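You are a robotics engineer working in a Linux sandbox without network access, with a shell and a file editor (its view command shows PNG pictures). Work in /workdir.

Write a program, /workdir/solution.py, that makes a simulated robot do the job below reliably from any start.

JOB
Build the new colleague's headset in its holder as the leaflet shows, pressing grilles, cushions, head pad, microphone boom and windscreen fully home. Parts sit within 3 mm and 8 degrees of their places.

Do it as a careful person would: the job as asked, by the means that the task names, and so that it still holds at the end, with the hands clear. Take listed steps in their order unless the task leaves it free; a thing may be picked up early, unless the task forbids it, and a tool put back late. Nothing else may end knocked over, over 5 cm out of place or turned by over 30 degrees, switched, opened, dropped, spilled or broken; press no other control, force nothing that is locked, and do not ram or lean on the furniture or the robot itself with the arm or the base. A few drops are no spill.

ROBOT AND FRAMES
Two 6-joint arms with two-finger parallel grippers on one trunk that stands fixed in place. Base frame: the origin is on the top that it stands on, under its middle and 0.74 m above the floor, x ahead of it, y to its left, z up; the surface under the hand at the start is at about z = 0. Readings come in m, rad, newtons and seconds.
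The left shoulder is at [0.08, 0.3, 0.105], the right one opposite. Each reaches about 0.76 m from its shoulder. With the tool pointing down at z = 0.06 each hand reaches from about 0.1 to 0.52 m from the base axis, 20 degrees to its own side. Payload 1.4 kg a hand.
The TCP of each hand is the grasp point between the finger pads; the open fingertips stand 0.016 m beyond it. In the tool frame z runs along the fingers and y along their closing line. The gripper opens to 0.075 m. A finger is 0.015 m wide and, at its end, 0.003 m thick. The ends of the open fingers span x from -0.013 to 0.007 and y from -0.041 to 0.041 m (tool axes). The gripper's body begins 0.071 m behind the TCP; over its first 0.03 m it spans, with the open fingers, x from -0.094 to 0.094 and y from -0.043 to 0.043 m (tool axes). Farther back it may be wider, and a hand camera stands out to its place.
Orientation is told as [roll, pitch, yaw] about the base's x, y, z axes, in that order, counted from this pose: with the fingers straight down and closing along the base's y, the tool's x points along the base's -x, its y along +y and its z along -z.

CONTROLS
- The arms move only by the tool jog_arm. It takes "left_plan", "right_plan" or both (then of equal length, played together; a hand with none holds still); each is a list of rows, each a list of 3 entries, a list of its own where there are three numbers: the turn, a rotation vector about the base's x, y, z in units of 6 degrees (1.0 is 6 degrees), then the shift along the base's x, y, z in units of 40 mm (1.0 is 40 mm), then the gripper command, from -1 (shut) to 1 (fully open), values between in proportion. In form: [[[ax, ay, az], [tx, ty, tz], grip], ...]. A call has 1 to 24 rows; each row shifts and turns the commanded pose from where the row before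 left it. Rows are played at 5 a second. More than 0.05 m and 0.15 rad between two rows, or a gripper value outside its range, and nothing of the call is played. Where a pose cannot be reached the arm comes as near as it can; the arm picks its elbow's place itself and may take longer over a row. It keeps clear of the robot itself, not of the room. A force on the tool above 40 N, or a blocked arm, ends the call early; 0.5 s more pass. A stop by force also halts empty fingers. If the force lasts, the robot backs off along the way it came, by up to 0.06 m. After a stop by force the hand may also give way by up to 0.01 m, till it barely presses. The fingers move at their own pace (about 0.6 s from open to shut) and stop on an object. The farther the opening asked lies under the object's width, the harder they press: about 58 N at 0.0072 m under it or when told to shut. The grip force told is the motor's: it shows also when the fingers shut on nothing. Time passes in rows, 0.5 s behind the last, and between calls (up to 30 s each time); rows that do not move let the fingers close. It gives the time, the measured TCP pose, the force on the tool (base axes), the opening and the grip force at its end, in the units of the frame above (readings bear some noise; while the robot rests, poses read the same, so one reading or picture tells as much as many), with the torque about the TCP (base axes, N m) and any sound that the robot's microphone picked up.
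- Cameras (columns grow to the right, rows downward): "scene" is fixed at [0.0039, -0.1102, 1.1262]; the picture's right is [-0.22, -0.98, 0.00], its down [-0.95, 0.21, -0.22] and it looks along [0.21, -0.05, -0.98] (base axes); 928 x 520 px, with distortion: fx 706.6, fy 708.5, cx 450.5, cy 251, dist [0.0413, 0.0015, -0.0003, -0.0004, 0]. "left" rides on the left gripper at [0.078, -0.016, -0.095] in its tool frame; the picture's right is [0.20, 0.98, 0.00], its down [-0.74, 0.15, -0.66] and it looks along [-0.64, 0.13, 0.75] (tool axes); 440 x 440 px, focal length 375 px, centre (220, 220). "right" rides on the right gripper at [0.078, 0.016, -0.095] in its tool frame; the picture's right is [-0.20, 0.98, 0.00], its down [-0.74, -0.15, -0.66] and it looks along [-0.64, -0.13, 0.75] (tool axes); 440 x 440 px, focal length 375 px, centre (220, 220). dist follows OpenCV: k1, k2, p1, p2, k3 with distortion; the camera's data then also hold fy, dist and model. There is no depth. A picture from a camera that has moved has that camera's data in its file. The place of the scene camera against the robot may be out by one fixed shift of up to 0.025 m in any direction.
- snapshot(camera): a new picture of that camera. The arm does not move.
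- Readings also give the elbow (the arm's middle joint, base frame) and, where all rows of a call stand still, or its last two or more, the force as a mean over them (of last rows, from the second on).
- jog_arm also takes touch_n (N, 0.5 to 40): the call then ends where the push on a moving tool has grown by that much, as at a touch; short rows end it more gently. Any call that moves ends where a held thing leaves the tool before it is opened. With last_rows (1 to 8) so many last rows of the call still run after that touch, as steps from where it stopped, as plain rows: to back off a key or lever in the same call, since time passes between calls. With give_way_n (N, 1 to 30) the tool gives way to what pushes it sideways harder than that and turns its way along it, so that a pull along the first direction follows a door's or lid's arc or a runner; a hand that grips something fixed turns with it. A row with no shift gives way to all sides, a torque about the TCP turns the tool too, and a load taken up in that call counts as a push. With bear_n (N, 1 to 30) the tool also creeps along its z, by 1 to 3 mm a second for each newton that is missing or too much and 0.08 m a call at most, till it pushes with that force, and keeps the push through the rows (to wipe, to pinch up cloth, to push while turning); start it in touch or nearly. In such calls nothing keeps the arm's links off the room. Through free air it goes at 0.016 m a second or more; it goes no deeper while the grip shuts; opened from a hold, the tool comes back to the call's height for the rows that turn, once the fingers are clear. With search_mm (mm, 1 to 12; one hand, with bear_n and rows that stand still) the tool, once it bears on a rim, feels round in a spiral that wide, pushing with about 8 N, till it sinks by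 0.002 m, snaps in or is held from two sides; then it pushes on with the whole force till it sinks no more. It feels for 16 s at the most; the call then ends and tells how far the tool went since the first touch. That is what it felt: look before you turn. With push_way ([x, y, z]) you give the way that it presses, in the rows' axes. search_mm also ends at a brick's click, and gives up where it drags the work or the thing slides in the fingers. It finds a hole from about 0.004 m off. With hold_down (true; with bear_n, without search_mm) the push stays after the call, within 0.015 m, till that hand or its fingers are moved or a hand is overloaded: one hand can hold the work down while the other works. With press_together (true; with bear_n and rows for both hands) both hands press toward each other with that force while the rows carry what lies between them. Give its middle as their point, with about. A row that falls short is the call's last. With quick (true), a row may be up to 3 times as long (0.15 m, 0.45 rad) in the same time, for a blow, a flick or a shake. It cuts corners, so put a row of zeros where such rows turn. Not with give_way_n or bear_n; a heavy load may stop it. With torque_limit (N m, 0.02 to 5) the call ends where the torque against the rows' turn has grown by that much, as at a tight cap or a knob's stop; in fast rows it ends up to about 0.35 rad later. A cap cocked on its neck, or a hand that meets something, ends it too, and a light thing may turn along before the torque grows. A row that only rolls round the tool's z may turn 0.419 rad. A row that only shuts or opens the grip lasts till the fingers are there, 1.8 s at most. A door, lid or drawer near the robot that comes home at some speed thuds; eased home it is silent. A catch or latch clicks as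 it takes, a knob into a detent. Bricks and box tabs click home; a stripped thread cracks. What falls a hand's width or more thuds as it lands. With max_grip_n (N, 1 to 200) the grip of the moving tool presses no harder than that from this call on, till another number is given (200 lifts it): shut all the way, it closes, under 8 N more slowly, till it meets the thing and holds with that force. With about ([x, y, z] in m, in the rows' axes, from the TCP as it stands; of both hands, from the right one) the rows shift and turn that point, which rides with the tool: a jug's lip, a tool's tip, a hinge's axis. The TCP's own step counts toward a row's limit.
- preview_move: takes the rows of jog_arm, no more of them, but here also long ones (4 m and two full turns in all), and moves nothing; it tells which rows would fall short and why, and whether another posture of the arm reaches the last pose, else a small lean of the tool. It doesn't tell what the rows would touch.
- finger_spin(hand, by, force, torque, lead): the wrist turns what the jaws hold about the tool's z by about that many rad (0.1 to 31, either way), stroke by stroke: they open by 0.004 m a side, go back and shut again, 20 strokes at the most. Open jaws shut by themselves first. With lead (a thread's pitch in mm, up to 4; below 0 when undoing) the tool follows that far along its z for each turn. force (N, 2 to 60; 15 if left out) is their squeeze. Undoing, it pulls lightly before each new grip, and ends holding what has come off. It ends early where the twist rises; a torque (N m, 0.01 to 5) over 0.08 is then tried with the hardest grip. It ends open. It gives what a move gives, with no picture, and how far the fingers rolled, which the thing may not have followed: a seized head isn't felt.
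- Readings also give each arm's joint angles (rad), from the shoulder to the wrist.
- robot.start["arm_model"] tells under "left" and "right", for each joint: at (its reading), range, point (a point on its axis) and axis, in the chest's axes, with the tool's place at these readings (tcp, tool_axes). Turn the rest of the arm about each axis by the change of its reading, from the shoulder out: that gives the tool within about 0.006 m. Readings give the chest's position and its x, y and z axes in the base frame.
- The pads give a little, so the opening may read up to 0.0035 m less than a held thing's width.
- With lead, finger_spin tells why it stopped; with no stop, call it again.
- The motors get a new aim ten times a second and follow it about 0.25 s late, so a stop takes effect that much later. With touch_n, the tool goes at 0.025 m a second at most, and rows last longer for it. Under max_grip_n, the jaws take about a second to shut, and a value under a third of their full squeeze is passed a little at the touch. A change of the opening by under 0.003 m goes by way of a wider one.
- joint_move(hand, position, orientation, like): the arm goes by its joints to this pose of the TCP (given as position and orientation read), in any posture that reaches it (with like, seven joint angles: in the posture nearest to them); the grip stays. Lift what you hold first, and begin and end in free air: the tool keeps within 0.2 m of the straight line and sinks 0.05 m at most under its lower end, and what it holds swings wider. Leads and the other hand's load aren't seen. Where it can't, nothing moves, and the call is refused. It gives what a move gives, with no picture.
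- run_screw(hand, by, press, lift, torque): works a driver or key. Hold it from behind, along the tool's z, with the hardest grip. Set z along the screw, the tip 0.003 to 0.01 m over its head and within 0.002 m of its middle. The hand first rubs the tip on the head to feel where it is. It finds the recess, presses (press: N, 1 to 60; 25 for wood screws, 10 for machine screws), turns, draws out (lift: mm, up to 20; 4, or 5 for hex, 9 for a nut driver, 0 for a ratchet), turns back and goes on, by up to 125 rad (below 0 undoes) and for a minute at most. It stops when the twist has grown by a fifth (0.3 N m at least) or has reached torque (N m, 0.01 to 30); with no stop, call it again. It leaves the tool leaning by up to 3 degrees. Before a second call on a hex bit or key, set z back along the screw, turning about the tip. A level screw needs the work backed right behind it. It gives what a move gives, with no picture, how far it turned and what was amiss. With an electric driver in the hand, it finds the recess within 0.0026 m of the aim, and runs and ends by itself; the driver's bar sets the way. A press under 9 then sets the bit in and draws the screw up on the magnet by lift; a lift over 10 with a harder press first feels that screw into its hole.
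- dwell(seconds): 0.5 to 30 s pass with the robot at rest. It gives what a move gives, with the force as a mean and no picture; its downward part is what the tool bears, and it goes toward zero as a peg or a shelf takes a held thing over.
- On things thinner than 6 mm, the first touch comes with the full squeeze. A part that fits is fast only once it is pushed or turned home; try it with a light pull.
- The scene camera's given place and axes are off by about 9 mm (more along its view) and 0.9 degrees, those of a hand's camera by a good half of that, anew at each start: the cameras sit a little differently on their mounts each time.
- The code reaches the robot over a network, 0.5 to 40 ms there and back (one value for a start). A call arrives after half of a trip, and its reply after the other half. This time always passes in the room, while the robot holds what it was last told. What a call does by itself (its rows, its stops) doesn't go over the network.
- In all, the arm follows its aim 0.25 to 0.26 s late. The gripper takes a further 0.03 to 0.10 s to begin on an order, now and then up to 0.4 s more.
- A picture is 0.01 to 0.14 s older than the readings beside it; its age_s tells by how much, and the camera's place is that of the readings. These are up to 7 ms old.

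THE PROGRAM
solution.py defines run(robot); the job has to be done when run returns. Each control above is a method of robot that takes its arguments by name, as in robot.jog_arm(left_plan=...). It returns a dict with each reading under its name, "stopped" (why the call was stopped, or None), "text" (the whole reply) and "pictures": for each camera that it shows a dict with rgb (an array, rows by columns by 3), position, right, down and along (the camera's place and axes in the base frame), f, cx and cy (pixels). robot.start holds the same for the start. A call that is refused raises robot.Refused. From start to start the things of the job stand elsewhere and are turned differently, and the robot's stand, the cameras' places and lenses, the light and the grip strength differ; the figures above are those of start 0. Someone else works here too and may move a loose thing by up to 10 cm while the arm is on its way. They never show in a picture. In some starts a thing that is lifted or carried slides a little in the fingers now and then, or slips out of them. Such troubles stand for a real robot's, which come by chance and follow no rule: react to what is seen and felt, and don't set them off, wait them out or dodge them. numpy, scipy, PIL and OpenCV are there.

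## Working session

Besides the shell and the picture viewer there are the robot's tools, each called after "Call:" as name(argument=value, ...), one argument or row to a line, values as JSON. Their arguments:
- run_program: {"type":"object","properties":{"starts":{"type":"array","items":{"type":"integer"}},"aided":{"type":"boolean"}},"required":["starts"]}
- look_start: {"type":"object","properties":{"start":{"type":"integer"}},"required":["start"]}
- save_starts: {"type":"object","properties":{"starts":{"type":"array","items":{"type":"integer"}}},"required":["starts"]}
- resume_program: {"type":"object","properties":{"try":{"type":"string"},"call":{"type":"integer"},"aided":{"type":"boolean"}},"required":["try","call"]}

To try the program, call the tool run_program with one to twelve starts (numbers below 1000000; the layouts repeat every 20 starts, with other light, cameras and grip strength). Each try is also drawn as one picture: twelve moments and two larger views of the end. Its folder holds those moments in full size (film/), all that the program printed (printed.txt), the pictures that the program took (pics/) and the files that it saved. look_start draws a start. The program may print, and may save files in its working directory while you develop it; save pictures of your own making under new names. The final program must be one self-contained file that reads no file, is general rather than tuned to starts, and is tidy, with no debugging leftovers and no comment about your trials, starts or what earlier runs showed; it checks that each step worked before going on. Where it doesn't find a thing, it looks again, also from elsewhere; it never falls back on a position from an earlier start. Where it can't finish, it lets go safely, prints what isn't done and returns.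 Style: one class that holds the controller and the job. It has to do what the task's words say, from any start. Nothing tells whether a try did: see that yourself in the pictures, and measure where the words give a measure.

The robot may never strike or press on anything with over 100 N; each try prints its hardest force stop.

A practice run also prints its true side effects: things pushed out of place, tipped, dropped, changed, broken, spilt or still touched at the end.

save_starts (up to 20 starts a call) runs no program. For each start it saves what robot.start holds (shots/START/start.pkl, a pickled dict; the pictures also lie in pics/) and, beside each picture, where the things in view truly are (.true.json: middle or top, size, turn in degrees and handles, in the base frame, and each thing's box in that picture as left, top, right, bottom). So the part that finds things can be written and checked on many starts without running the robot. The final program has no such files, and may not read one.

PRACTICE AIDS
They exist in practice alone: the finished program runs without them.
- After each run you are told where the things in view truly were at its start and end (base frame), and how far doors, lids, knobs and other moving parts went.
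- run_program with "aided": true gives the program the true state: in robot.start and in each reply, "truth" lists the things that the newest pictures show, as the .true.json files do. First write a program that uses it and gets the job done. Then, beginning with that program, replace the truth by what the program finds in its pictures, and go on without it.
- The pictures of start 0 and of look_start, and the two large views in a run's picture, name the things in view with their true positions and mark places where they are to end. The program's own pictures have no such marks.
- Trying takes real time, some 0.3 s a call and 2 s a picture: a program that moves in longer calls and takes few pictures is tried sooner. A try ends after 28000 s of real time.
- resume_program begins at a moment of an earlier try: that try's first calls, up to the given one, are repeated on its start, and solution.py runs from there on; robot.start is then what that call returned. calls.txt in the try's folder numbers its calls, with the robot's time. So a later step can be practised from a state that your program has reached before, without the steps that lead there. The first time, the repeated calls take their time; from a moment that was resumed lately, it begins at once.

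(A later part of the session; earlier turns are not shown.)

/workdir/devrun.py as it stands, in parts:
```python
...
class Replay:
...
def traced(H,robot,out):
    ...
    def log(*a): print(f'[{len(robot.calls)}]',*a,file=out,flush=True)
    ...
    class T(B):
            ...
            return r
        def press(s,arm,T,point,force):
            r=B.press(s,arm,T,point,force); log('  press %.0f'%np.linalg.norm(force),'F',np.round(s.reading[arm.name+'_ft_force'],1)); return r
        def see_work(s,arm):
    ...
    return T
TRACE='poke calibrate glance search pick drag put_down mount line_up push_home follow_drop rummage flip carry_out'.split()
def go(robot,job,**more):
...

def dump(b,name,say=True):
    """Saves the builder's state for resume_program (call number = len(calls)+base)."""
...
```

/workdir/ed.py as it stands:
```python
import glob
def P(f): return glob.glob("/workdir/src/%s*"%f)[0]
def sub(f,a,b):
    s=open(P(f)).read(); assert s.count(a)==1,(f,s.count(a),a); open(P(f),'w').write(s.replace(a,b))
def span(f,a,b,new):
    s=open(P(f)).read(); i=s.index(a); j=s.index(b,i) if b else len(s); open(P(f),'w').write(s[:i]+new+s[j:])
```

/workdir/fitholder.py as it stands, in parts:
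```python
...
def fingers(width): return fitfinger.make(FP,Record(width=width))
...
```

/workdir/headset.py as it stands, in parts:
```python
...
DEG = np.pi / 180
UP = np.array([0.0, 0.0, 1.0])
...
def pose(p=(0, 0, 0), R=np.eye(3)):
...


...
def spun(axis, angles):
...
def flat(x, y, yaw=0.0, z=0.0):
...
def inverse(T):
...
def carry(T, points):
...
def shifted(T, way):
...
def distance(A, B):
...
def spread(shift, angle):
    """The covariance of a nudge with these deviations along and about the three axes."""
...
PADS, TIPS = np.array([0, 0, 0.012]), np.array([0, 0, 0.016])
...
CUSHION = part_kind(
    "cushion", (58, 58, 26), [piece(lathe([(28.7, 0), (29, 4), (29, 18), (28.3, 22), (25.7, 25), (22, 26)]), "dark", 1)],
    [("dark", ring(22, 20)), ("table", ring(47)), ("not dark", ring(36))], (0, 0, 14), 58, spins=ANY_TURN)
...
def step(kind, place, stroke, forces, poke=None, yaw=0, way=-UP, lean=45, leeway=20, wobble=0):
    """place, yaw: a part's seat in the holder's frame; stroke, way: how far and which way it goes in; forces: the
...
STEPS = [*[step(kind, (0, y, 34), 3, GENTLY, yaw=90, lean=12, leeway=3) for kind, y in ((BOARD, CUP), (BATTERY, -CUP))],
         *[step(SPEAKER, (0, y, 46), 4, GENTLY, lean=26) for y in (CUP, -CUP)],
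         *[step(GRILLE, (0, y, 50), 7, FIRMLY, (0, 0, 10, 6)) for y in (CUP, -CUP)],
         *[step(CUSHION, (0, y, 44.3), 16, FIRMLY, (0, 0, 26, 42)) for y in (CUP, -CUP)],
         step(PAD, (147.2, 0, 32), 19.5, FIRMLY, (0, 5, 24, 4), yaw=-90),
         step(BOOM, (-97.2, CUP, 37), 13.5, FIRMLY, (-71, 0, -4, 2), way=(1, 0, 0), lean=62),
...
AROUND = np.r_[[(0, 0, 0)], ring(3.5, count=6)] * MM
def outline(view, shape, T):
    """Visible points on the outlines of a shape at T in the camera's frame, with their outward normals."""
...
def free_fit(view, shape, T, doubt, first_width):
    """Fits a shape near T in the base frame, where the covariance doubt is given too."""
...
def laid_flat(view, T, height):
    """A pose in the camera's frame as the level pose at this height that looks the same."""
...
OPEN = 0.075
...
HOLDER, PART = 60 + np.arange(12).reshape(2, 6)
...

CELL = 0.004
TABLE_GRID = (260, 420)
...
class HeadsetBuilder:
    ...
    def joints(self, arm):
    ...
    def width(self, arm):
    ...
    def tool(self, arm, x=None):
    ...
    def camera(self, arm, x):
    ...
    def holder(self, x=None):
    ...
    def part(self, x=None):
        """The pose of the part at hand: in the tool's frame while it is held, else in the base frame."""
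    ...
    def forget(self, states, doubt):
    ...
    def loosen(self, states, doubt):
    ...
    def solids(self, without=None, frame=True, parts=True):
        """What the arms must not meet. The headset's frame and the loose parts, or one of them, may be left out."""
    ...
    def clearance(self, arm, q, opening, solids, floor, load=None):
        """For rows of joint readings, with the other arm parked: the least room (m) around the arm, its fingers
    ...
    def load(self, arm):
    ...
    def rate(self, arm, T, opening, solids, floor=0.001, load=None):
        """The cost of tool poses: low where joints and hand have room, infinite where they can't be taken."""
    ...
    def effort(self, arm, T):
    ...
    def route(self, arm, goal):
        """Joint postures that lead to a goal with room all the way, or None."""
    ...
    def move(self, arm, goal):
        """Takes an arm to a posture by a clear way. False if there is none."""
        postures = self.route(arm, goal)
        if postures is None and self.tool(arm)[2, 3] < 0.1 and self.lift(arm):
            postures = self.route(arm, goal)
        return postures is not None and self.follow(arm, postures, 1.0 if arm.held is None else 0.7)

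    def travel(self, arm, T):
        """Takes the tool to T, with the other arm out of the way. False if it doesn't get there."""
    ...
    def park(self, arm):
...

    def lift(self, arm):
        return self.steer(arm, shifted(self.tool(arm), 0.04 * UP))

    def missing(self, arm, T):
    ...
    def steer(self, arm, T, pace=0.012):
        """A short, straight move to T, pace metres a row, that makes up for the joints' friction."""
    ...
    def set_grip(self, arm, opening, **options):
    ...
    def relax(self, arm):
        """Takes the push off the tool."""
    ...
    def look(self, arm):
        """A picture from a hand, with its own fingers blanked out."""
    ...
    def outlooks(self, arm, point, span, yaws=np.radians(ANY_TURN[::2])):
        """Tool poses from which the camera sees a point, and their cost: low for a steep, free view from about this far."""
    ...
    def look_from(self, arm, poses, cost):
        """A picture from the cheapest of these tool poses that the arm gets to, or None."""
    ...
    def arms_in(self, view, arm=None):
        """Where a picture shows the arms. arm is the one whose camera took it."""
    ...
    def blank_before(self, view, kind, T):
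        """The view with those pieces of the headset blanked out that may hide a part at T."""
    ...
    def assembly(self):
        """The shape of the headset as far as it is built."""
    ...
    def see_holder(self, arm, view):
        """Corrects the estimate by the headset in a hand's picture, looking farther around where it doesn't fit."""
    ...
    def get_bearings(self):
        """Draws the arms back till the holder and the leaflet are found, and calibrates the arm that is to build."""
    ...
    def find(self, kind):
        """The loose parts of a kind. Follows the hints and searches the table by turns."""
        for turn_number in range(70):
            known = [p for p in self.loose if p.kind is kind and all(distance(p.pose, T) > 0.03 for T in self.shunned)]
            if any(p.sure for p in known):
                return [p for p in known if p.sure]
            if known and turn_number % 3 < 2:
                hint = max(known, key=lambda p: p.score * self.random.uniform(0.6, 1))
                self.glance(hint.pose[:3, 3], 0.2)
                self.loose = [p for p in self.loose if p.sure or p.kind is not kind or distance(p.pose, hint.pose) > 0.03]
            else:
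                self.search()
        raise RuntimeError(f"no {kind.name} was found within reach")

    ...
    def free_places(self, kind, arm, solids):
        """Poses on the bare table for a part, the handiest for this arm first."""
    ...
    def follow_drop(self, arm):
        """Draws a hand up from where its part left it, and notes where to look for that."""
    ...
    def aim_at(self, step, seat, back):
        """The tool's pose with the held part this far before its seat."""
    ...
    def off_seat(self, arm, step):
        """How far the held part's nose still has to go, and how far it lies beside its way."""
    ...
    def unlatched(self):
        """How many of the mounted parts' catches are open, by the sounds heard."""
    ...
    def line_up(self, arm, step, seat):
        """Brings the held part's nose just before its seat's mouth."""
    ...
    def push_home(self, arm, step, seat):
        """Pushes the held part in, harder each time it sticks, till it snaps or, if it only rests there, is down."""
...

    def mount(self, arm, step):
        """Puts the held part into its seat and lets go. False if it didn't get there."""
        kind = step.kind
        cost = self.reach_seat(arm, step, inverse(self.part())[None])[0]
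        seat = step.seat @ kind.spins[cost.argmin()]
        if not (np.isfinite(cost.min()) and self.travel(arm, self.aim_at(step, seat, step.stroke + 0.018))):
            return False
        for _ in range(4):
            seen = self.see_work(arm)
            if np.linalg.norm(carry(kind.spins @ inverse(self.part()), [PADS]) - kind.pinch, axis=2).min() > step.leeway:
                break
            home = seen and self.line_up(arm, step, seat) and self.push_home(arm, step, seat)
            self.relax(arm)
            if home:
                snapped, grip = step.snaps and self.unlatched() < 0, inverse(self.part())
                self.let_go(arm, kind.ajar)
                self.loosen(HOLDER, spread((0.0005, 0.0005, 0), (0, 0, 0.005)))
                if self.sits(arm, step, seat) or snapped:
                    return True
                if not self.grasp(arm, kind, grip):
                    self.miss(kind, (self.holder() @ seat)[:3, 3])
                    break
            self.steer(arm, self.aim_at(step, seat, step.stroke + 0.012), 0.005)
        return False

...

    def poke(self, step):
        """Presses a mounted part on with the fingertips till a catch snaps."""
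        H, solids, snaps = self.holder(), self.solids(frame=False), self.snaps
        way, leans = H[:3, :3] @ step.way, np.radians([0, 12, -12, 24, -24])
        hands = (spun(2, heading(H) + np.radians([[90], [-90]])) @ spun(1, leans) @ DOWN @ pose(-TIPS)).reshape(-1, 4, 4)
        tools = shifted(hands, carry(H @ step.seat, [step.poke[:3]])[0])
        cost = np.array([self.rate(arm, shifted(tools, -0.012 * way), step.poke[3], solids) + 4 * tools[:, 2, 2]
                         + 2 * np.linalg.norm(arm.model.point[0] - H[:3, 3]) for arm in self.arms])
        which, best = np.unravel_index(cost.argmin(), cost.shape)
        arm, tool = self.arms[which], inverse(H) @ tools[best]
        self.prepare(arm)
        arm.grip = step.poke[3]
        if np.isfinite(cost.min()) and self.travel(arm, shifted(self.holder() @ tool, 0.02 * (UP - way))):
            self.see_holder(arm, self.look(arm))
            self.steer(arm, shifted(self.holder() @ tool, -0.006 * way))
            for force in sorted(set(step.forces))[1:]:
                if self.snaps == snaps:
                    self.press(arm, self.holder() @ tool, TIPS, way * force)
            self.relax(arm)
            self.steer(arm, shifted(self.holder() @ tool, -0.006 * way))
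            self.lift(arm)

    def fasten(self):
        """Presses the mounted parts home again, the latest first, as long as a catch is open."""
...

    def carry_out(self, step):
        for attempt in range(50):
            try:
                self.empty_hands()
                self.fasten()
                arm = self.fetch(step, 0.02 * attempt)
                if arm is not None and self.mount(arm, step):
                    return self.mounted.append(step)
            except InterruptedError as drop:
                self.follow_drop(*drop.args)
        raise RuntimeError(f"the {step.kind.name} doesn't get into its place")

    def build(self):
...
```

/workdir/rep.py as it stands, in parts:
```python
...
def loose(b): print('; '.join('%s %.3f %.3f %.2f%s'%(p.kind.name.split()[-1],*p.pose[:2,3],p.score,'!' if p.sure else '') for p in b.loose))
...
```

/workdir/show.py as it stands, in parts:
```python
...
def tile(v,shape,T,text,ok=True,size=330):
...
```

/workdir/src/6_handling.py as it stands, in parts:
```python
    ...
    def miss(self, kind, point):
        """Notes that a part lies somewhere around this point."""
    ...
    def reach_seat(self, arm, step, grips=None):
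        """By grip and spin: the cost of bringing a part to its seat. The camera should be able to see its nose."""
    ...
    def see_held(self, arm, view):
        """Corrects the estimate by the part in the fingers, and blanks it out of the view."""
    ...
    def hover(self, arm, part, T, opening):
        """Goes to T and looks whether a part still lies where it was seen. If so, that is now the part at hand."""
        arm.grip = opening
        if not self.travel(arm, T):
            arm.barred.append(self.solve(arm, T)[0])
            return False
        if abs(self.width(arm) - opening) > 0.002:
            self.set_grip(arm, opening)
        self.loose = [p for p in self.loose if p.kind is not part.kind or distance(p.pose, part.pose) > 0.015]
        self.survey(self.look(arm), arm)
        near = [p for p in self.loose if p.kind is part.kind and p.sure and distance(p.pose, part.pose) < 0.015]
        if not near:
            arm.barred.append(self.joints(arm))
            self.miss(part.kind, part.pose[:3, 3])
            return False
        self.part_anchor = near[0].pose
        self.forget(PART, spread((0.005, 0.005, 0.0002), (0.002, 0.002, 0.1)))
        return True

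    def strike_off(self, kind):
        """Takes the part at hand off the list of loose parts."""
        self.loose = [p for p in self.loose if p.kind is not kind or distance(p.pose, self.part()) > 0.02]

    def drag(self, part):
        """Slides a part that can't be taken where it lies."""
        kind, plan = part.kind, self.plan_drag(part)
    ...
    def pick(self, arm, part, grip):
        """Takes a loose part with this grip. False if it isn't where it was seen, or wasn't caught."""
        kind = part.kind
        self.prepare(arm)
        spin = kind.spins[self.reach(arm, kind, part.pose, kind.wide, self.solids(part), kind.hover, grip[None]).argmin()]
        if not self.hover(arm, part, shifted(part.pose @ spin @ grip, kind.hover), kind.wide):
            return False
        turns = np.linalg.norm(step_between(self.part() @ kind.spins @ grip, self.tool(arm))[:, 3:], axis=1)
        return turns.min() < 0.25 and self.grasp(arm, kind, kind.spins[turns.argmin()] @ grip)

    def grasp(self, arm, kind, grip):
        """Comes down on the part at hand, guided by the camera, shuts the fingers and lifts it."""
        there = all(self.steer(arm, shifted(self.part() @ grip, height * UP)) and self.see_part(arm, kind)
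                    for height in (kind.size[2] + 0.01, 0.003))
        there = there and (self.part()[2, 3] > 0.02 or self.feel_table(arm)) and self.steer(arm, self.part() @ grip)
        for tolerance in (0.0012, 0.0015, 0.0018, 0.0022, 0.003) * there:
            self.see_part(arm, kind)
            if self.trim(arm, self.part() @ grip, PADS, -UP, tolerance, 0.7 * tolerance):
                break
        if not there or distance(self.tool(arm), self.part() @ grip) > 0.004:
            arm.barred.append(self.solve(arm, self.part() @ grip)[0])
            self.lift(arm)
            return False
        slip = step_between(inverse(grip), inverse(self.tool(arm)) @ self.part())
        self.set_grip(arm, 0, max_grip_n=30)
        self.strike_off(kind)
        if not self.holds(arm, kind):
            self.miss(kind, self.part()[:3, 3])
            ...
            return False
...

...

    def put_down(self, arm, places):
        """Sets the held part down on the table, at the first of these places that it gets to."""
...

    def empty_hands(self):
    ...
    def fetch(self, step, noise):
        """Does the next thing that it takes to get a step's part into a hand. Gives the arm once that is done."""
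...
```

View /workdir/v/a.png

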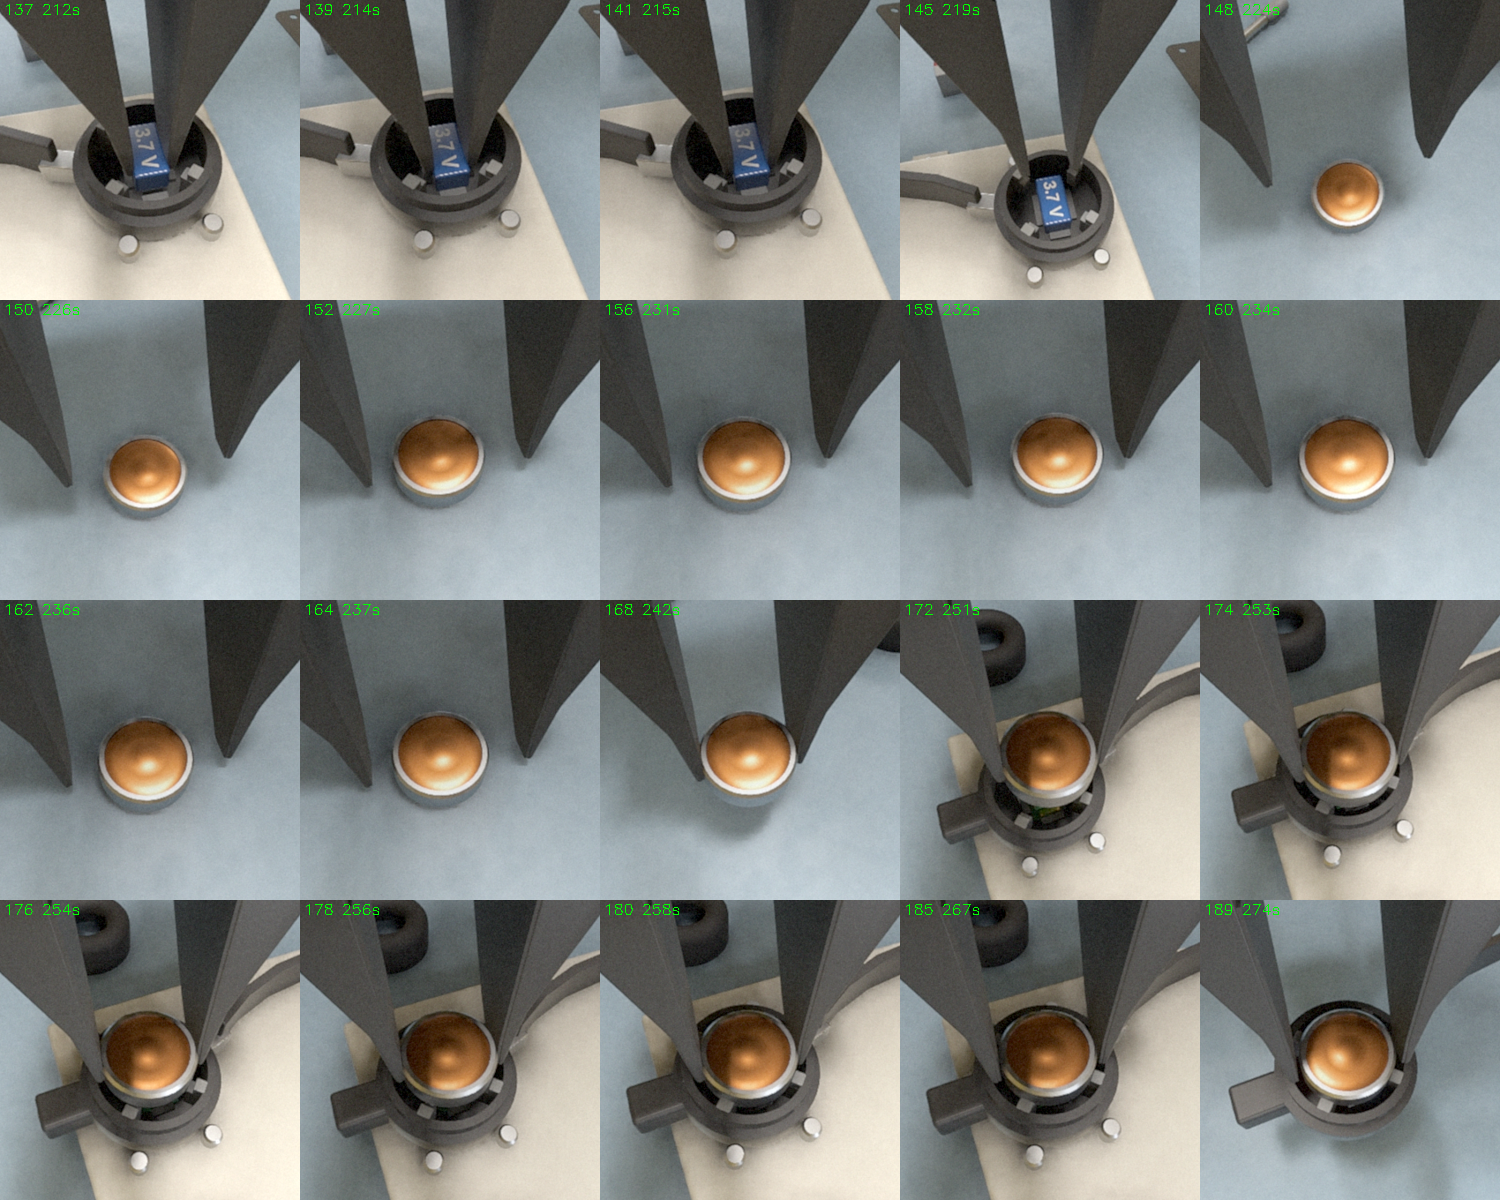

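```bash
cd /workdir && sed -n 176,192p runs/035_start19/calls.txt | tr '\n' ';'; python3 - <<'E'
import glob,os,json
f='runs/035_start19'
L=[l.split() for l in open(f+'/calls.txt')]; S=[(int(l[0]),float(l[1])) for l in L if l[3]=='snapshot']
P=sorted((p for p in glob.glob(f+'/pics/*.json') if not os.path.basename(p).startswith('000') and 'true' not in p),key=lambda p:int(os.path.basename(p).split('_')[0]))
print()
for (k,t),p in zip(S,P):
    if 172<=k<=190: j=json.load(open(p)); print(k,t,j['position'])
E
python3 rawpics.py 035_start29 170 0 3000 22; grep -c . runs/035_start29/calls.txt
```

```text
176 254.3 s snapshot;177 256.0 s jog_arm;178 256.0 s snapshot;179 257.4 s jog_arm;180 257.5 s snapshot;181 258.7 s jog_arm;182 264.6 s jog_arm;183 266.5 s jog_arm;184 267.2 s jog_arm;185 267.2 s snapshot;186 267.5 s preview_move;187 272.9 s jog_arm;188 274.4 s jog_arm;189 274.4 s snapshot;190 275.8 s preview_move;191 281.1 s jog_arm;192 282.9 s jog_arm;
172 251.4 [0.2012, -0.2102, 0.1932]
174 252.7 [0.1988, -0.2103, 0.1793]
176 254.3 [0.1987, -0.2087, 0.1764]
178 256.0 [0.1996, -0.2087, 0.1764]
180 257.5 [0.199, -0.2094, 0.17]
185 267.2 [0.1988, -0.2095, 0.1712]
189 274.4 [0.4644, -0.6409, 0.1922]
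387 387
1345
```

View /workdir/v/a.png

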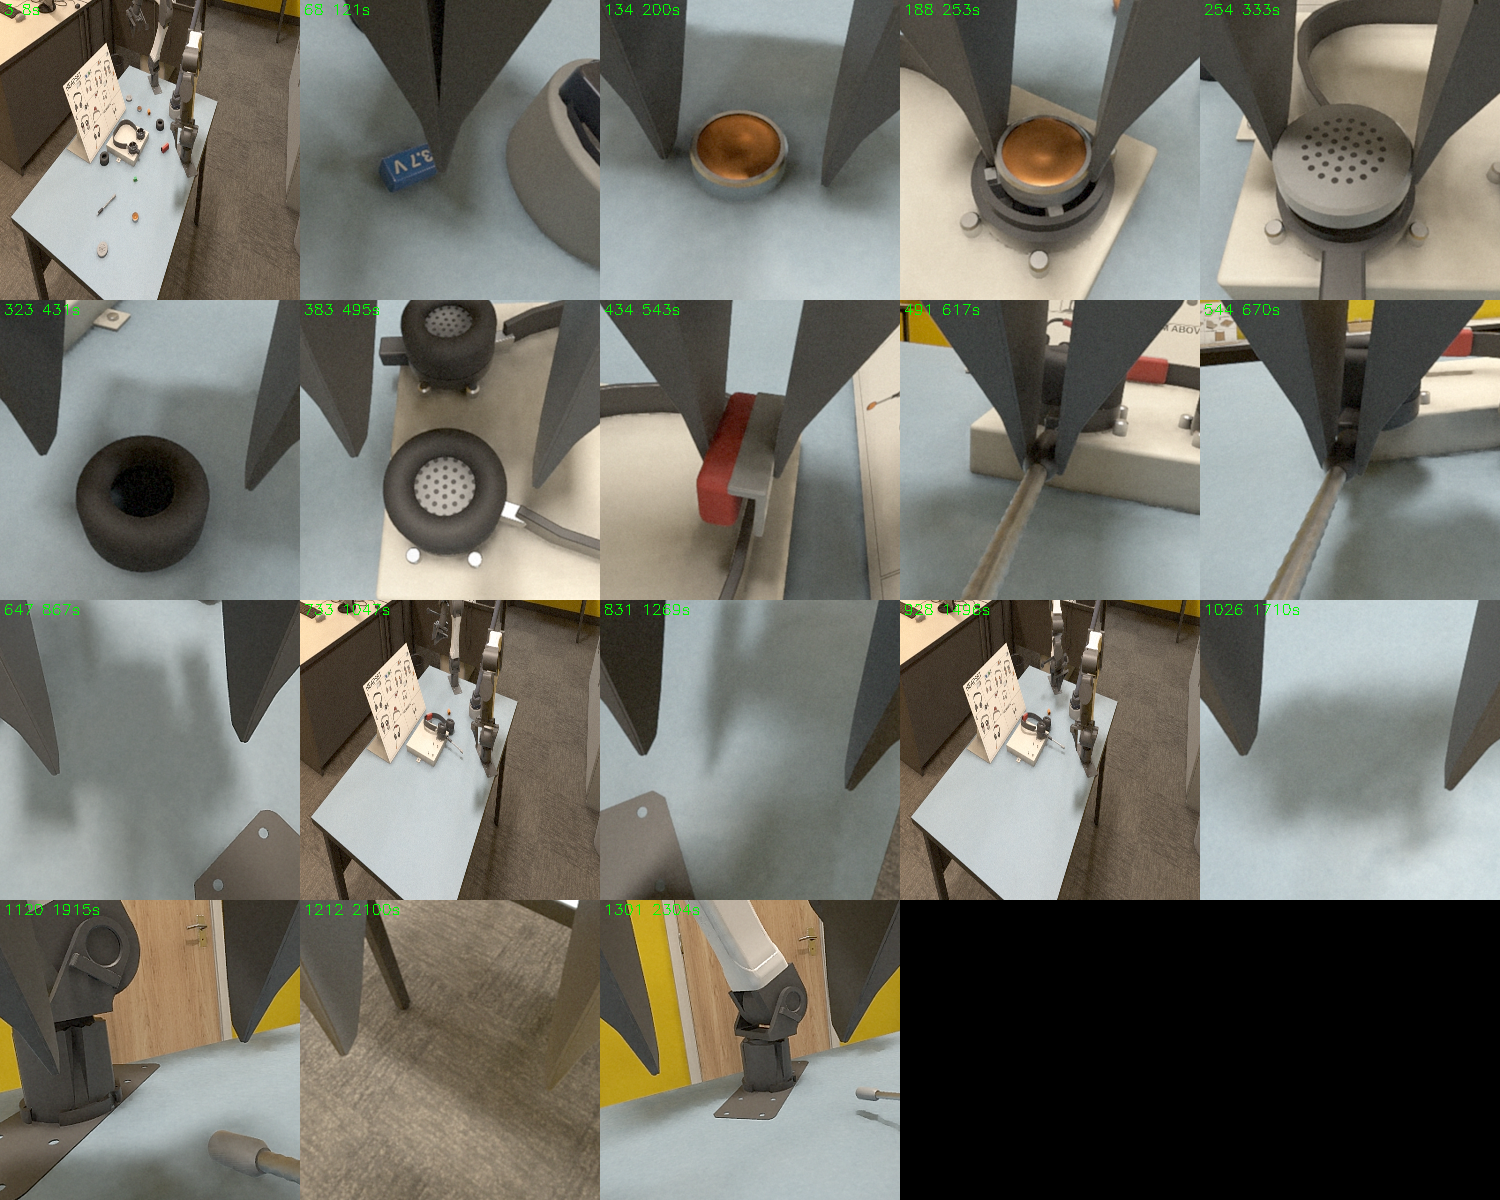

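```bash
cd /workdir && python3 rawpics.py 035_start29 130 605 700 2; python3 - <<'E'
import glob,os,json
f='/workdir/runs/035_start29'
L=[l.split() for l in open(f+'/calls.txt')]; S=[(int(l[0]),float(l[1])) for l in L if l[3]=='snapshot']
P=sorted((p for p in glob.glob(f+'/pics/*.json') if not os.path.basename(p).startswith('000') and 'true' not in p),key=lambda p:int(os.path.basename(p).split('_')[0]))
print(' '.join('%d:%s'%(k,[round(v*1000) for v in json.load(open(p))['position']]) for (k,t),p in zip(S,P) if 485<=k<=570))
E
```

```text
387 387
487:[206, 328, 97] 489:[220, 318, 97] 491:[220, 318, 96] 493:[222, 317, 96] 495:[218, 318, 98] 497:[222, 316, 96] 499:[222, 315, 97] 501:[221, 316, 97] 503:[221, 316, 96] 505:[221, 316, 96] 507:[221, 316, 95] 509:[223, 313, 93] 511:[223, 311, 94] 513:[223, 310, 95] 515:[224, 309, 96] 517:[230, 306, 95] 521:[231, 307, 142] 523:[230, 308, 116] 525:[229, 308, 97] 527:[228, 307, 94] 530:[226, 308, 134] 532:[217, 325, 96] 535:[217, 324, 94] 538:[217, 324, 95] 544:[91, -24, 98] 552:[110, 0, 153] 555:[156, 8, 210] 559:[224, 120, 153] 563:[125, 11, 207] 567:[77, 58, 151] 570:[106, 56, 206]
```

View /workdir/v/a.png

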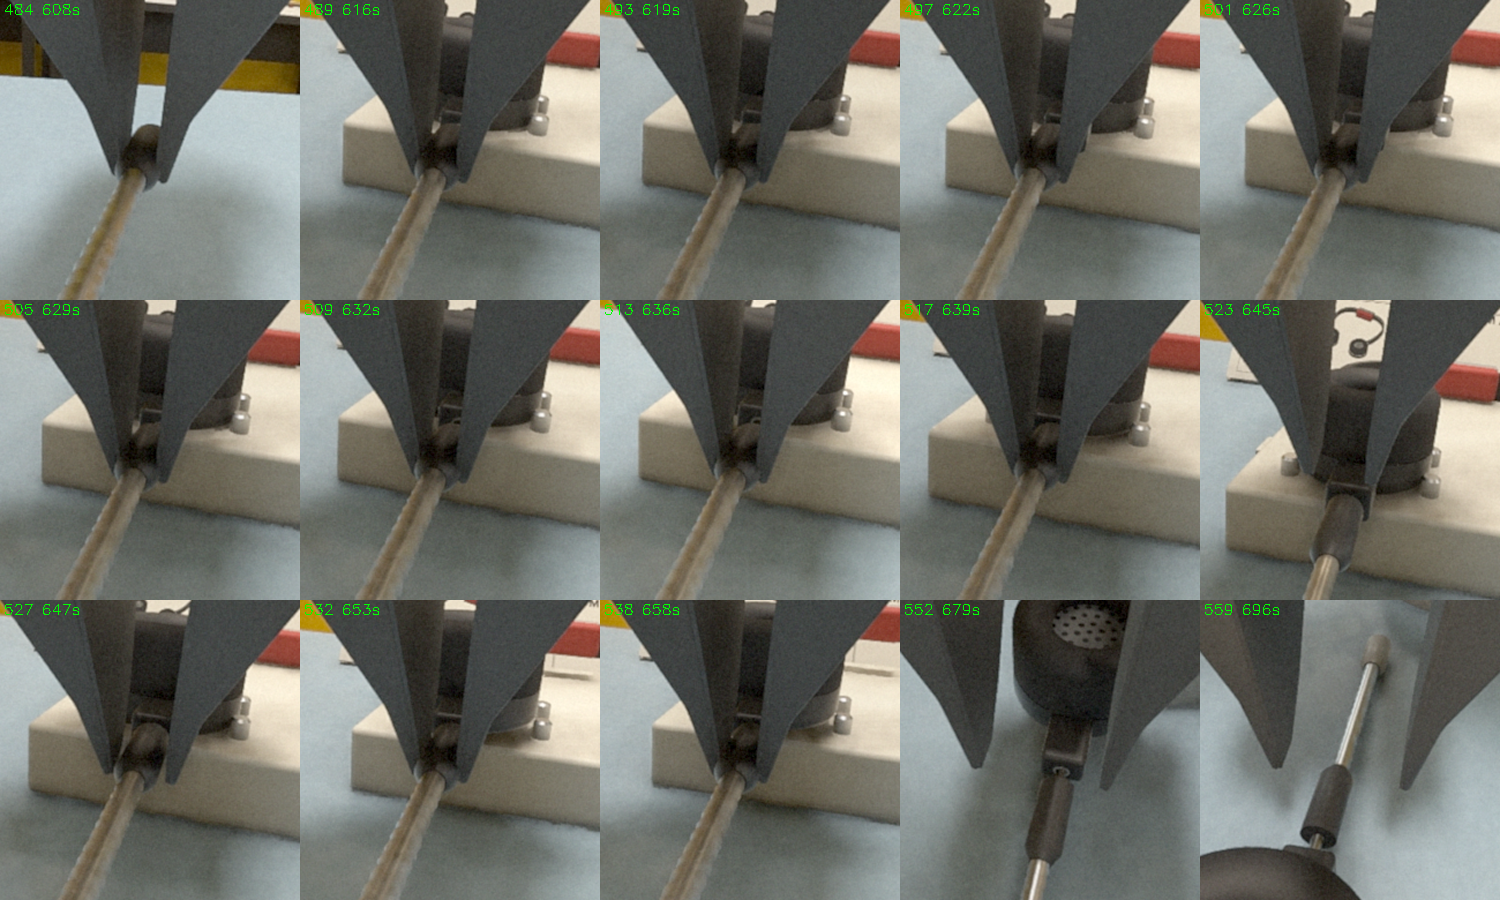

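```bash
cd /workdir && cat > solution.py <<'E'
def run(robot):
    def say(tag,r): print(tag,r['t'],r['right_position'],r['right_orientation'],'w',r['right_gripper_width'],r['right_gripper_force'],r['right_ft_force'],r['stopped'],r.get('heard',''))
    def jog(w,dz=0,n=1,**k): return robot.jog_arm(right_plan=[[[0,0,0],[0,0,dz/40/n],2*w/75-1]]*n,**k)
    say('start',robot.start)
    r=jog(37.5,8,2); say('lift',r); print(r['text'][:900])
    r=jog(37.5,8,2); say('lift',r); robot.snapshot(camera='right')
    r=jog(37.5,8,2); say('lift',r); robot.snapshot(camera='right')
E
```

```text
(no output)
```

Call:
resume_program(
  try="035_start19",
  call=183,
)

```text
start 19: the program ran to its end; ended at 270 s after 5 calls; force stops 0; side effects: none; picture: runs/036_start19/film.png
truly, at the start (base frame, m): radio board middle [0.146, 0.231, 0.006], turned -84.0 degrees; headset battery middle [0.268, -0.46, 0.006], turned 116.0 degrees; speaker middle [0.27, 0.141, 0.006], turned 167.0 degrees; speaker middle [0.498, -0.605, 0.006], turned 105.0 degrees; speaker grille middle [0.061, -0.16, 0.005], turned -114.0 degrees; ear cushion middle [0.237, -0.023, 0.013], turned 179.0 degrees; speaker grille middle [0.226, -0.599, 0.005], turned -33.0 degrees; ear cushion middle [0.124, -0.503, 0.013], turned 43.0 degrees; head pad middle [0.267, -0.392, 0.012], turned 7.0 degrees; microphone boom middle [0.388, 0.092, 0.006], turned -3.0 degrees; foam windscreen middle [0.357, -0.466, 0.011], turned 1.0 degrees; headset frame middle [0.284, -0.2, 0.041], turned -90.0 degrees
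truly, at the end (base frame, m): speaker middle [0.229, -0.15, 0.052], turned -62.0 degrees; speaker middle [0.498, -0.605, 0.006], turned 105.0 degrees; speaker grille middle [0.061, -0.16, 0.005], turned -114.0 degrees; ear cushion middle [0.237, -0.023, 0.013], turned 179.0 degrees; speaker grille middle [0.226, -0.599, 0.005], turned -33.0 degrees; ear cushion middle [0.124, -0.503, 0.013], turned 43.0 degrees; head pad middle [0.267, -0.392, 0.012], turned 7.0 degrees; microphone boom middle [0.388, 0.092, 0.006], turned -3.0 degrees; foam windscreen middle [0.357, -0.466, 0.011], turned 1.0 degrees; headset frame middle [0.284, -0.199, 0.041], turned -89.0 degrees; leaflet middle [0.529, -0.138, 0.133], turned -89.0 degrees
start 266.5 [0.2294, -0.1493, 0.0659] [-0.01, 0.148, 1.377] w 0.0371 0.0 [0.8, 1.8, 1.4] None 
lift 267.9 [0.2282, -0.1516, 0.0709] [-0.01, 0.164, 1.379] w 0.0378 0.0 [-0.4, -0.9, -0.3] None 
t: 267.9
left_position: [0.1685, 0.4726, 0.2005]
left_orientation: [0.004, -0.461, 0.999]
left_ft_force: [-0.8, 0.6, -0.1]
left_wrist_torque: [-0.02, 0.02, -0.04]
left_gripper_width: 0.0749
left_gripper_force: 0.0
left_joint angles: [-1.009, -0.463, 0.0, 1.892, 1.251, 1.571, -0.009]
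left_elbow: [0.0078, 0.2171, 0.341]
right_position: [0.2282, -0.1516, 0.0709]
right_orientation: [-0.01, 0.164, 1.379]
right_ft_force: [-0.4, -0.9, -0.3]
right_wrist_torque: [0.02, 0.0, 0.0]
right_gripper_width: 0.0378
right_gripper_force: 0.0
right_joint angles: [0.881, 0.112, 0.0, 1.965, 1.204, 1.658, -0.494]
right_elbow: [0.0921, -0.262, 0.3672]
right joints allow a turn about the tool's z of: [2.793, -1.571]
chest position: [-0.0001, -0.0001, 0.1052]
chest axes: [[1.0, 0.0, 0.0], [0.0, 1.0, 0.0], [0.0, 0.0, 1.0]]
lift 268.9 [0.2278, -0.1512, 0.0784] [-0.007, 0.16, 1.379] w 0.0378 0.0 [-0.3, -0.1, -0.8] None 
lift 269.9 [0.2286, -0.1508, 0.0862] [-0.007, 0.162, 1.379] w 0.0378 0.1 [-0.7, -0.2, -1.6] None
```

```bash
cd /workdir && cat > solution.py <<'E'
def run(robot):
    r=robot.start; print(r.get('stopped'), r.get('text','')[:100], r['right_position'], r['right_gripper_width'], r['right_gripper_force'],[k for k in r if not k.startswith(('left','right_'))])
E
```

```text
(no output)
```

Call:
resume_program(
  try="035_start19",
  call=184,
)

```text
start 19: the program ran to its end; ended at 267 s after 0 calls; force stops 0; side effects: headset speaker0 is still touched; picture: runs/037_start19/film.png
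truly, at the start (base frame, m): radio board middle [0.146, 0.231, 0.006], turned -84.0 degrees; headset battery middle [0.268, -0.46, 0.006], turned 116.0 degrees; speaker middle [0.27, 0.141, 0.006], turned 167.0 degrees; speaker middle [0.498, -0.605, 0.006], turned 105.0 degrees; speaker grille middle [0.061, -0.16, 0.005], turned -114.0 degrees; ear cushion middle [0.237, -0.023, 0.013], turned 179.0 degrees; speaker grille middle [0.226, -0.599, 0.005], turned -33.0 degrees; ear cushion middle [0.124, -0.503, 0.013], turned 43.0 degrees; head pad middle [0.267, -0.392, 0.012], turned 7.0 degrees; microphone boom middle [0.388, 0.092, 0.006], turned -3.0 degrees; foam windscreen middle [0.357, -0.466, 0.011], turned 1.0 degrees; headset frame middle [0.284, -0.2, 0.041], turned -90.0 degrees
truly, at the end (base frame, m): speaker middle [0.229, -0.15, 0.052], turned -63.0 degrees; speaker middle [0.498, -0.605, 0.006], turned 105.0 degrees; speaker grille middle [0.061, -0.16, 0.005], turned -114.0 degrees; ear cushion middle [0.237, -0.023, 0.013], turned 179.0 degrees; speaker grille middle [0.226, -0.599, 0.005], turned -33.0 degrees; ear cushion middle [0.124, -0.503, 0.013], turned 43.0 degrees; head pad middle [0.267, -0.392, 0.012], turned 7.0 degrees; microphone boom middle [0.388, 0.092, 0.006], turned -3.0 degrees; foam windscreen middle [0.357, -0.466, 0.011], turned 1.0 degrees; headset frame middle [0.284, -0.199, 0.041], turned -89.0 degrees; leaflet middle [0.529, -0.138, 0.133], turned -89.0 degrees
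stopped in row 1 (right hand): the held thing left the tool; the commanded pose is now the measured one t: 267.2
left_position: [0.1687, 0.4724, 0.2004]
left_orientation: [0.004, -0.461, 0.997]
left_ft_fo [0.2287, -0.1488, 0.066] 0.0374 0.1 ['stopped', 'text', 't', "right joints allow a turn about the tool's z of", 'chest position', 'chest axes', 'stopped in row 1 (right hand)', 'pictures', 'arm_model']
```

```bash
cd /workdir && cp shim.py solution.py && python3 - <<'E'
from ed import *
sub('4','''    def lift(self, arm):
        return self.steer(arm, shifted(self.tool(arm), 0.04 * UP))
''','''    def shift(self, arm, way):
        """A short, straight move that is taken up again where the robot breaks it off."""
        T = shifted(self.tool(arm), way)
        return any(self.steer(arm, T) for _ in range(3))

    def lift(self, arm):
        return self.shift(arm, 0.04 * UP)
''')
sub('4','''        postures = self.route(arm, goal)
        if postures is None and self.tool(arm)[2, 3] < 0.1 and self.lift(arm):
            postures = self.route(arm, goal)
''','''        if self.clearance(arm, self.joints(arm)[None], self.width(arm), self.solids(), 0)[0][0] < -0.002:
            self.lift(arm)
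        postures = self.route(arm, goal)
        if postures is None and self.tool(arm)[2, 3] < 0.1 and self.lift(arm):
            postures = self.route(arm, goal)
''')
span('6','''        return turns.min() < 0.25 and self.grasp''','''        there = all(''','''        if turns.min() > 0.25 or not self.grasp(arm, kind, kind.spins[turns.argmin()] @ grip):
            return False
        self.lift(arm)
        return self.see_held(arm, self.look(arm))

    def grasp(self, arm, kind, grip):
        """Comes down on the part at hand, guided by the camera, and shuts the fingers. Goes back up if that fails."""
''')
span('6','''        self.lift(arm)
        return self.see_held(arm, self.look(arm))

    def let_go''','''    def put_down''','''        return True

    def let_go(self, arm, opening):
        arm.held = None
        self.set_grip(arm, opening)
        self.lift(arm)

''')
span('7','''    def mount(self''','''    def poke(self''','''    def back_off(self, arm, way):
        """Draws the hand a little out of the headset. If the headset comes along, the hand returns and this is False."""
        start, before = self.tool(arm), self.camera(arm, self.x)
        self.shift(arm, 0.007 * way)
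        view = self.look(arm)
        if arm.held is not None:
            self.see_held(arm, view)
        stayed, came = (free_fit(view, self.assembly(), T @ self.holder(), spread(0.0007, 0.003), 2).support
                        for T in (pose(), view.camera @ inverse(before)))
        if came > stayed + 0.1:
            self.steer(arm, start)
        return came <= stayed + 0.1

    def draw_out(self, arm, step, seat):
        """Takes the held part back to before its seat. False if it is stuck there."""
        free = self.off_seat(arm, step)[0] > step.stroke or self.back_off(arm, -self.holder()[:3, :3] @ step.way)
        if free:
            self.steer(arm, self.aim_at(step, seat, step.stroke + 0.012), 0.005)
        return free

    def release(self, arm):
        """Opens the fingers in the headset, less wide where they wedge in it, and draws them out."""
        kind, arm.held = arm.held, None
        self.set_grip(arm, kind.ajar)
        for attempt in range(3):
            if attempt or self.width(arm) < kind.ajar - 0.0009:
                self.set_grip(arm, (kind.width + self.width(arm)) / 2)
            if self.back_off(arm, UP):
                break
        self.shift(arm, 0.033 * UP)
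        self.loosen(HOLDER, spread((0.0005, 0.0005, 0), (0, 0, 0.005)))

    def mount(self, arm, step):
        """Puts the held part into its seat and lets go. False if it didn't get there."""
        kind = step.kind
        cost = self.reach_seat(arm, step, inverse(self.part())[None])[0]
        seat = step.seat @ kind.spins[cost.argmin()]
        if not (np.isfinite(cost.min()) and self.travel(arm, self.aim_at(step, seat, step.stroke + 0.018))):
            return False
        for _ in range(4):
            seen = self.see_work(arm)
            if np.linalg.norm(carry(kind.spins @ inverse(self.part()), [PADS]) - kind.pinch, axis=2).min() > step.leeway:
                break
            home = seen and self.line_up(arm, step, seat) and self.push_home(arm, step, seat)
            self.relax(arm)
            if not home and self.draw_out(arm, step, seat):
                continue
            snapped, grip = step.snaps and self.unlatched() < 0, inverse(self.part())
            self.release(arm)
            if self.sits(arm, step, seat) or snapped:
                return True
            if not self.grasp(arm, kind, grip):
                self.miss(kind, (self.holder() @ seat)[:3, 3])
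                break
            if not self.draw_out(arm, step, seat):
                self.release(arm)
                return True
        return False

    def sits(self, arm, step, seat):
        """Looks whether the part that was let go lies in line with its seat. As it lies, it becomes the part at hand."""
        view = self.look(arm)
        self.mounted.append(step)
        self.see_holder(arm, view)
        self.mounted.pop()
        T = self.holder() @ seat
        view, doubt = self.blank_before(view, step.kind, T), spread((0.002, 0.002, 0.001), (0.03, 0.03, 0.1))
        found = max((free_fit(view, step.kind.shape, start, doubt, 4) for start in shifted(T, AROUND)), key=lambda f: f.support)
        self.part_anchor = pose(laid_flat(view, found.pose, T[2, 3])[:3, 3], T[:3, :3])
        self.forget(PART, doubt)
        aside = np.cross((inverse(self.holder()) @ self.part() - seat)[:3, 3], step.way)
        return found.support > 0.3 and np.linalg.norm(aside) < 0.0025

''')
sub('7','''    def carry_out(self, step):''','''    def inspect(self, arm):
        """Makes sure that the headset still lies in its holder."""
        self.loosen(HOLDER, spread((0.002, 0.002, 0), (0, 0, 0.02)))
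        for span in (0.2, 0.27, 0.16):
            view = self.look_from(arm, *self.outlooks(arm, carry(self.holder(), [(0.03, 0, 0.04)])[0], span))
            if view is not None and self.see_holder(arm, view):
                return
        raise RuntimeError("the headset isn't seen in its holder")

    def carry_out(self, step):''')
sub('7','''                self.empty_hands()
                self.fasten()
                arm = self.fetch(step, 0.02 * attempt)
                if arm is not None and self.mount(arm, step):
                    return self.mounted.append(step)
''','''                self.empty_hands()
                self.fasten()
                arm = self.fetch(step, 0.02 * attempt)
                if arm is not None:
                    if self.mount(arm, step):
                        return self.mounted.append(step)
                    self.empty_hands()
                    self.inspect(arm)
''')
s=open('devrun.py').read()
s=s.replace("        def press(s,arm,T,point,force):","        def back_off(s,arm,way):\n            z=s.tool(arm); r=B.back_off(s,arm,way); log('  BACK',r,'stayed %.2f came %.2f'%tuple(f.support for f,a in last['all'][-2:]),'moved %.1f'%(H.distance(z,s.tool(arm))*1000),'w %.1f'%(s.width(arm)*1000)); return r\n        def press(s,arm,T,point,force):")
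s=s.replace("TRACE='poke","TRACE='inspect poke")
open('devrun.py','w').write(s)
E
sh mk.sh; python3 -c "import headset"; grep -n "def pick" -A48 src/6_handling.py | sed -n 8,48p | cut -c1-150 | head -12
```

```text
205-        turns = np.linalg.norm(step_between(self.part() @ kind.spins @ grip, self.tool(arm))[:, 3:], axis=1)
206-        if turns.min() > 0.25 or not self.grasp(arm, kind, kind.spins[turns.argmin()] @ grip):
207-            return False
208-        self.lift(arm)
209-        return self.see_held(arm, self.look(arm))
210-
211-    def grasp(self, arm, kind, grip):
212-        """Comes down on the part at hand, guided by the camera, and shuts the fingers. Goes back up if that fails."""
213-        there = all(self.steer(arm, shifted(self.part() @ grip, height * UP)) and self.see_part(arm, kind)
214-                    for height in (kind.size[2] + 0.01, 0.003))
215-        there = there and (self.part()[2, 3] > 0.02 or self.feel_table(arm)) and self.steer(arm, self.part() @ grip)
216-        for tolerance in (0.0012, 0.0015, 0.0018, 0.0022, 0.003) * there:
```

```bash
cd /workdir && cat > toss.py <<'E'
"""Dev only: drops parts and photographs how they lie."""
from devrun import *
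from headset import *
def views(b,arm,point,n=3):
    out=[]; radial=np.arctan2(*(point[:2]-arm.model.point[0,:2])[::-1]); arm.grip=OPEN
    for roll,span in ((0,.22),(-75,.18),(75,.18))[:n]:
        v=b.look_from(arm,*b.outlooks(arm,point,span,radial+np.radians([-20,0,20])+roll*DEG))
        if v is None: continue
        if len(outline(v,b.assembly(),inverse(v.camera)@b.holder()).points)>250: b.see_holder(arm,v)
        out.append(dict(rgb=v.rgb.astype(np.uint8),camera=v.camera,hidden=v.hidden|b.arms_in(v,arm),f=v.f,centre=v.centre,k=v.k,holder=b.holder(),call=len(b.robot.calls),truth=b.robot.calls[-1][2].get('truth')))
    return out
def job(b):
    b.get_bearings(); rng=np.random.default_rng(int(abs(b.robot.start['left_joint angles'][1])*1e6+b.holder()[0,3]*1e6)); data=[]
    order=rng.permutation(11); on=set(order[:4])
    for i in order:
        step=STEPS[i]; kind=step.kind
        try:
            arm=None
            for a in range(6):
                arm=b.fetch(step,0.02*a)
                if arm is not None: break
                b.empty_hands()
            if arm is None: continue
            H=b.holder(); G=inverse(b.part())
            if i in on:
                P=carry(H,[(rng.uniform(-.03,.09),rng.uniform(-.085,.085),.078)])[0]; tilts=np.radians([0])
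            else:
                P=b.free_places(kind,arm,b.solids())[0][:3,3]+.06*UP; tilts=np.radians([100,-100,80,-80,65,-65])
            T=(pose(P)@spun(2,np.radians(np.arange(0,360,15)))[:,None]@spun(1,tilts)@G).reshape(-1,4,4)
            c=b.rate(arm,T,kind.wide,b.solids(),.002,b.load(arm))+np.tile(np.arange(len(tilts))//2,24)*2+.1*b.effort(arm,T)
            if not(np.isfinite(c.min()) and b.travel(arm,T[c.argmin()])): b.empty_hands(); continue
            P=(b.tool(arm)@b.part())[:3,3]; arm.held=None; arm.grip=kind.wide
            b.shift(arm,np.r_[rng.normal(0,.012,2),.005]); b.lift(arm)
            data.append(dict(kind=kind.name,point=P,on=i in on,leaflet=b.leaflet,views=views(b,arm,P*(1,1,0)+(.035 if i in on else .005)*UP)))
            b.loose.append(Record(kind=CUSHION,pose=flat(*P[:2],0,-0.005),score=1,sure=True)); b.shunned.append(b.loose[-1].pose)
            pickle.dump(data,open('toss.pkl','wb'))
        except InterruptedError as e: b.follow_drop(*e.args)
        except RuntimeError as e: print(e); b.empty_hands()
    for arm in b.arms: b.park(arm)
E
sed -i 's/for turn_number in range(70)/for turn_number in range(SEARCHES)/' headset.py && sed -i 's/^CELL = 0.004/CELL = 0.004; SEARCHES = 8/' headset.py && cat > solution.py <<'E'
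import sys; sys.path.insert(0,'/workdir')
from toss import *
def run(robot): go(robot,job)
E
```

```text
(no output)
```

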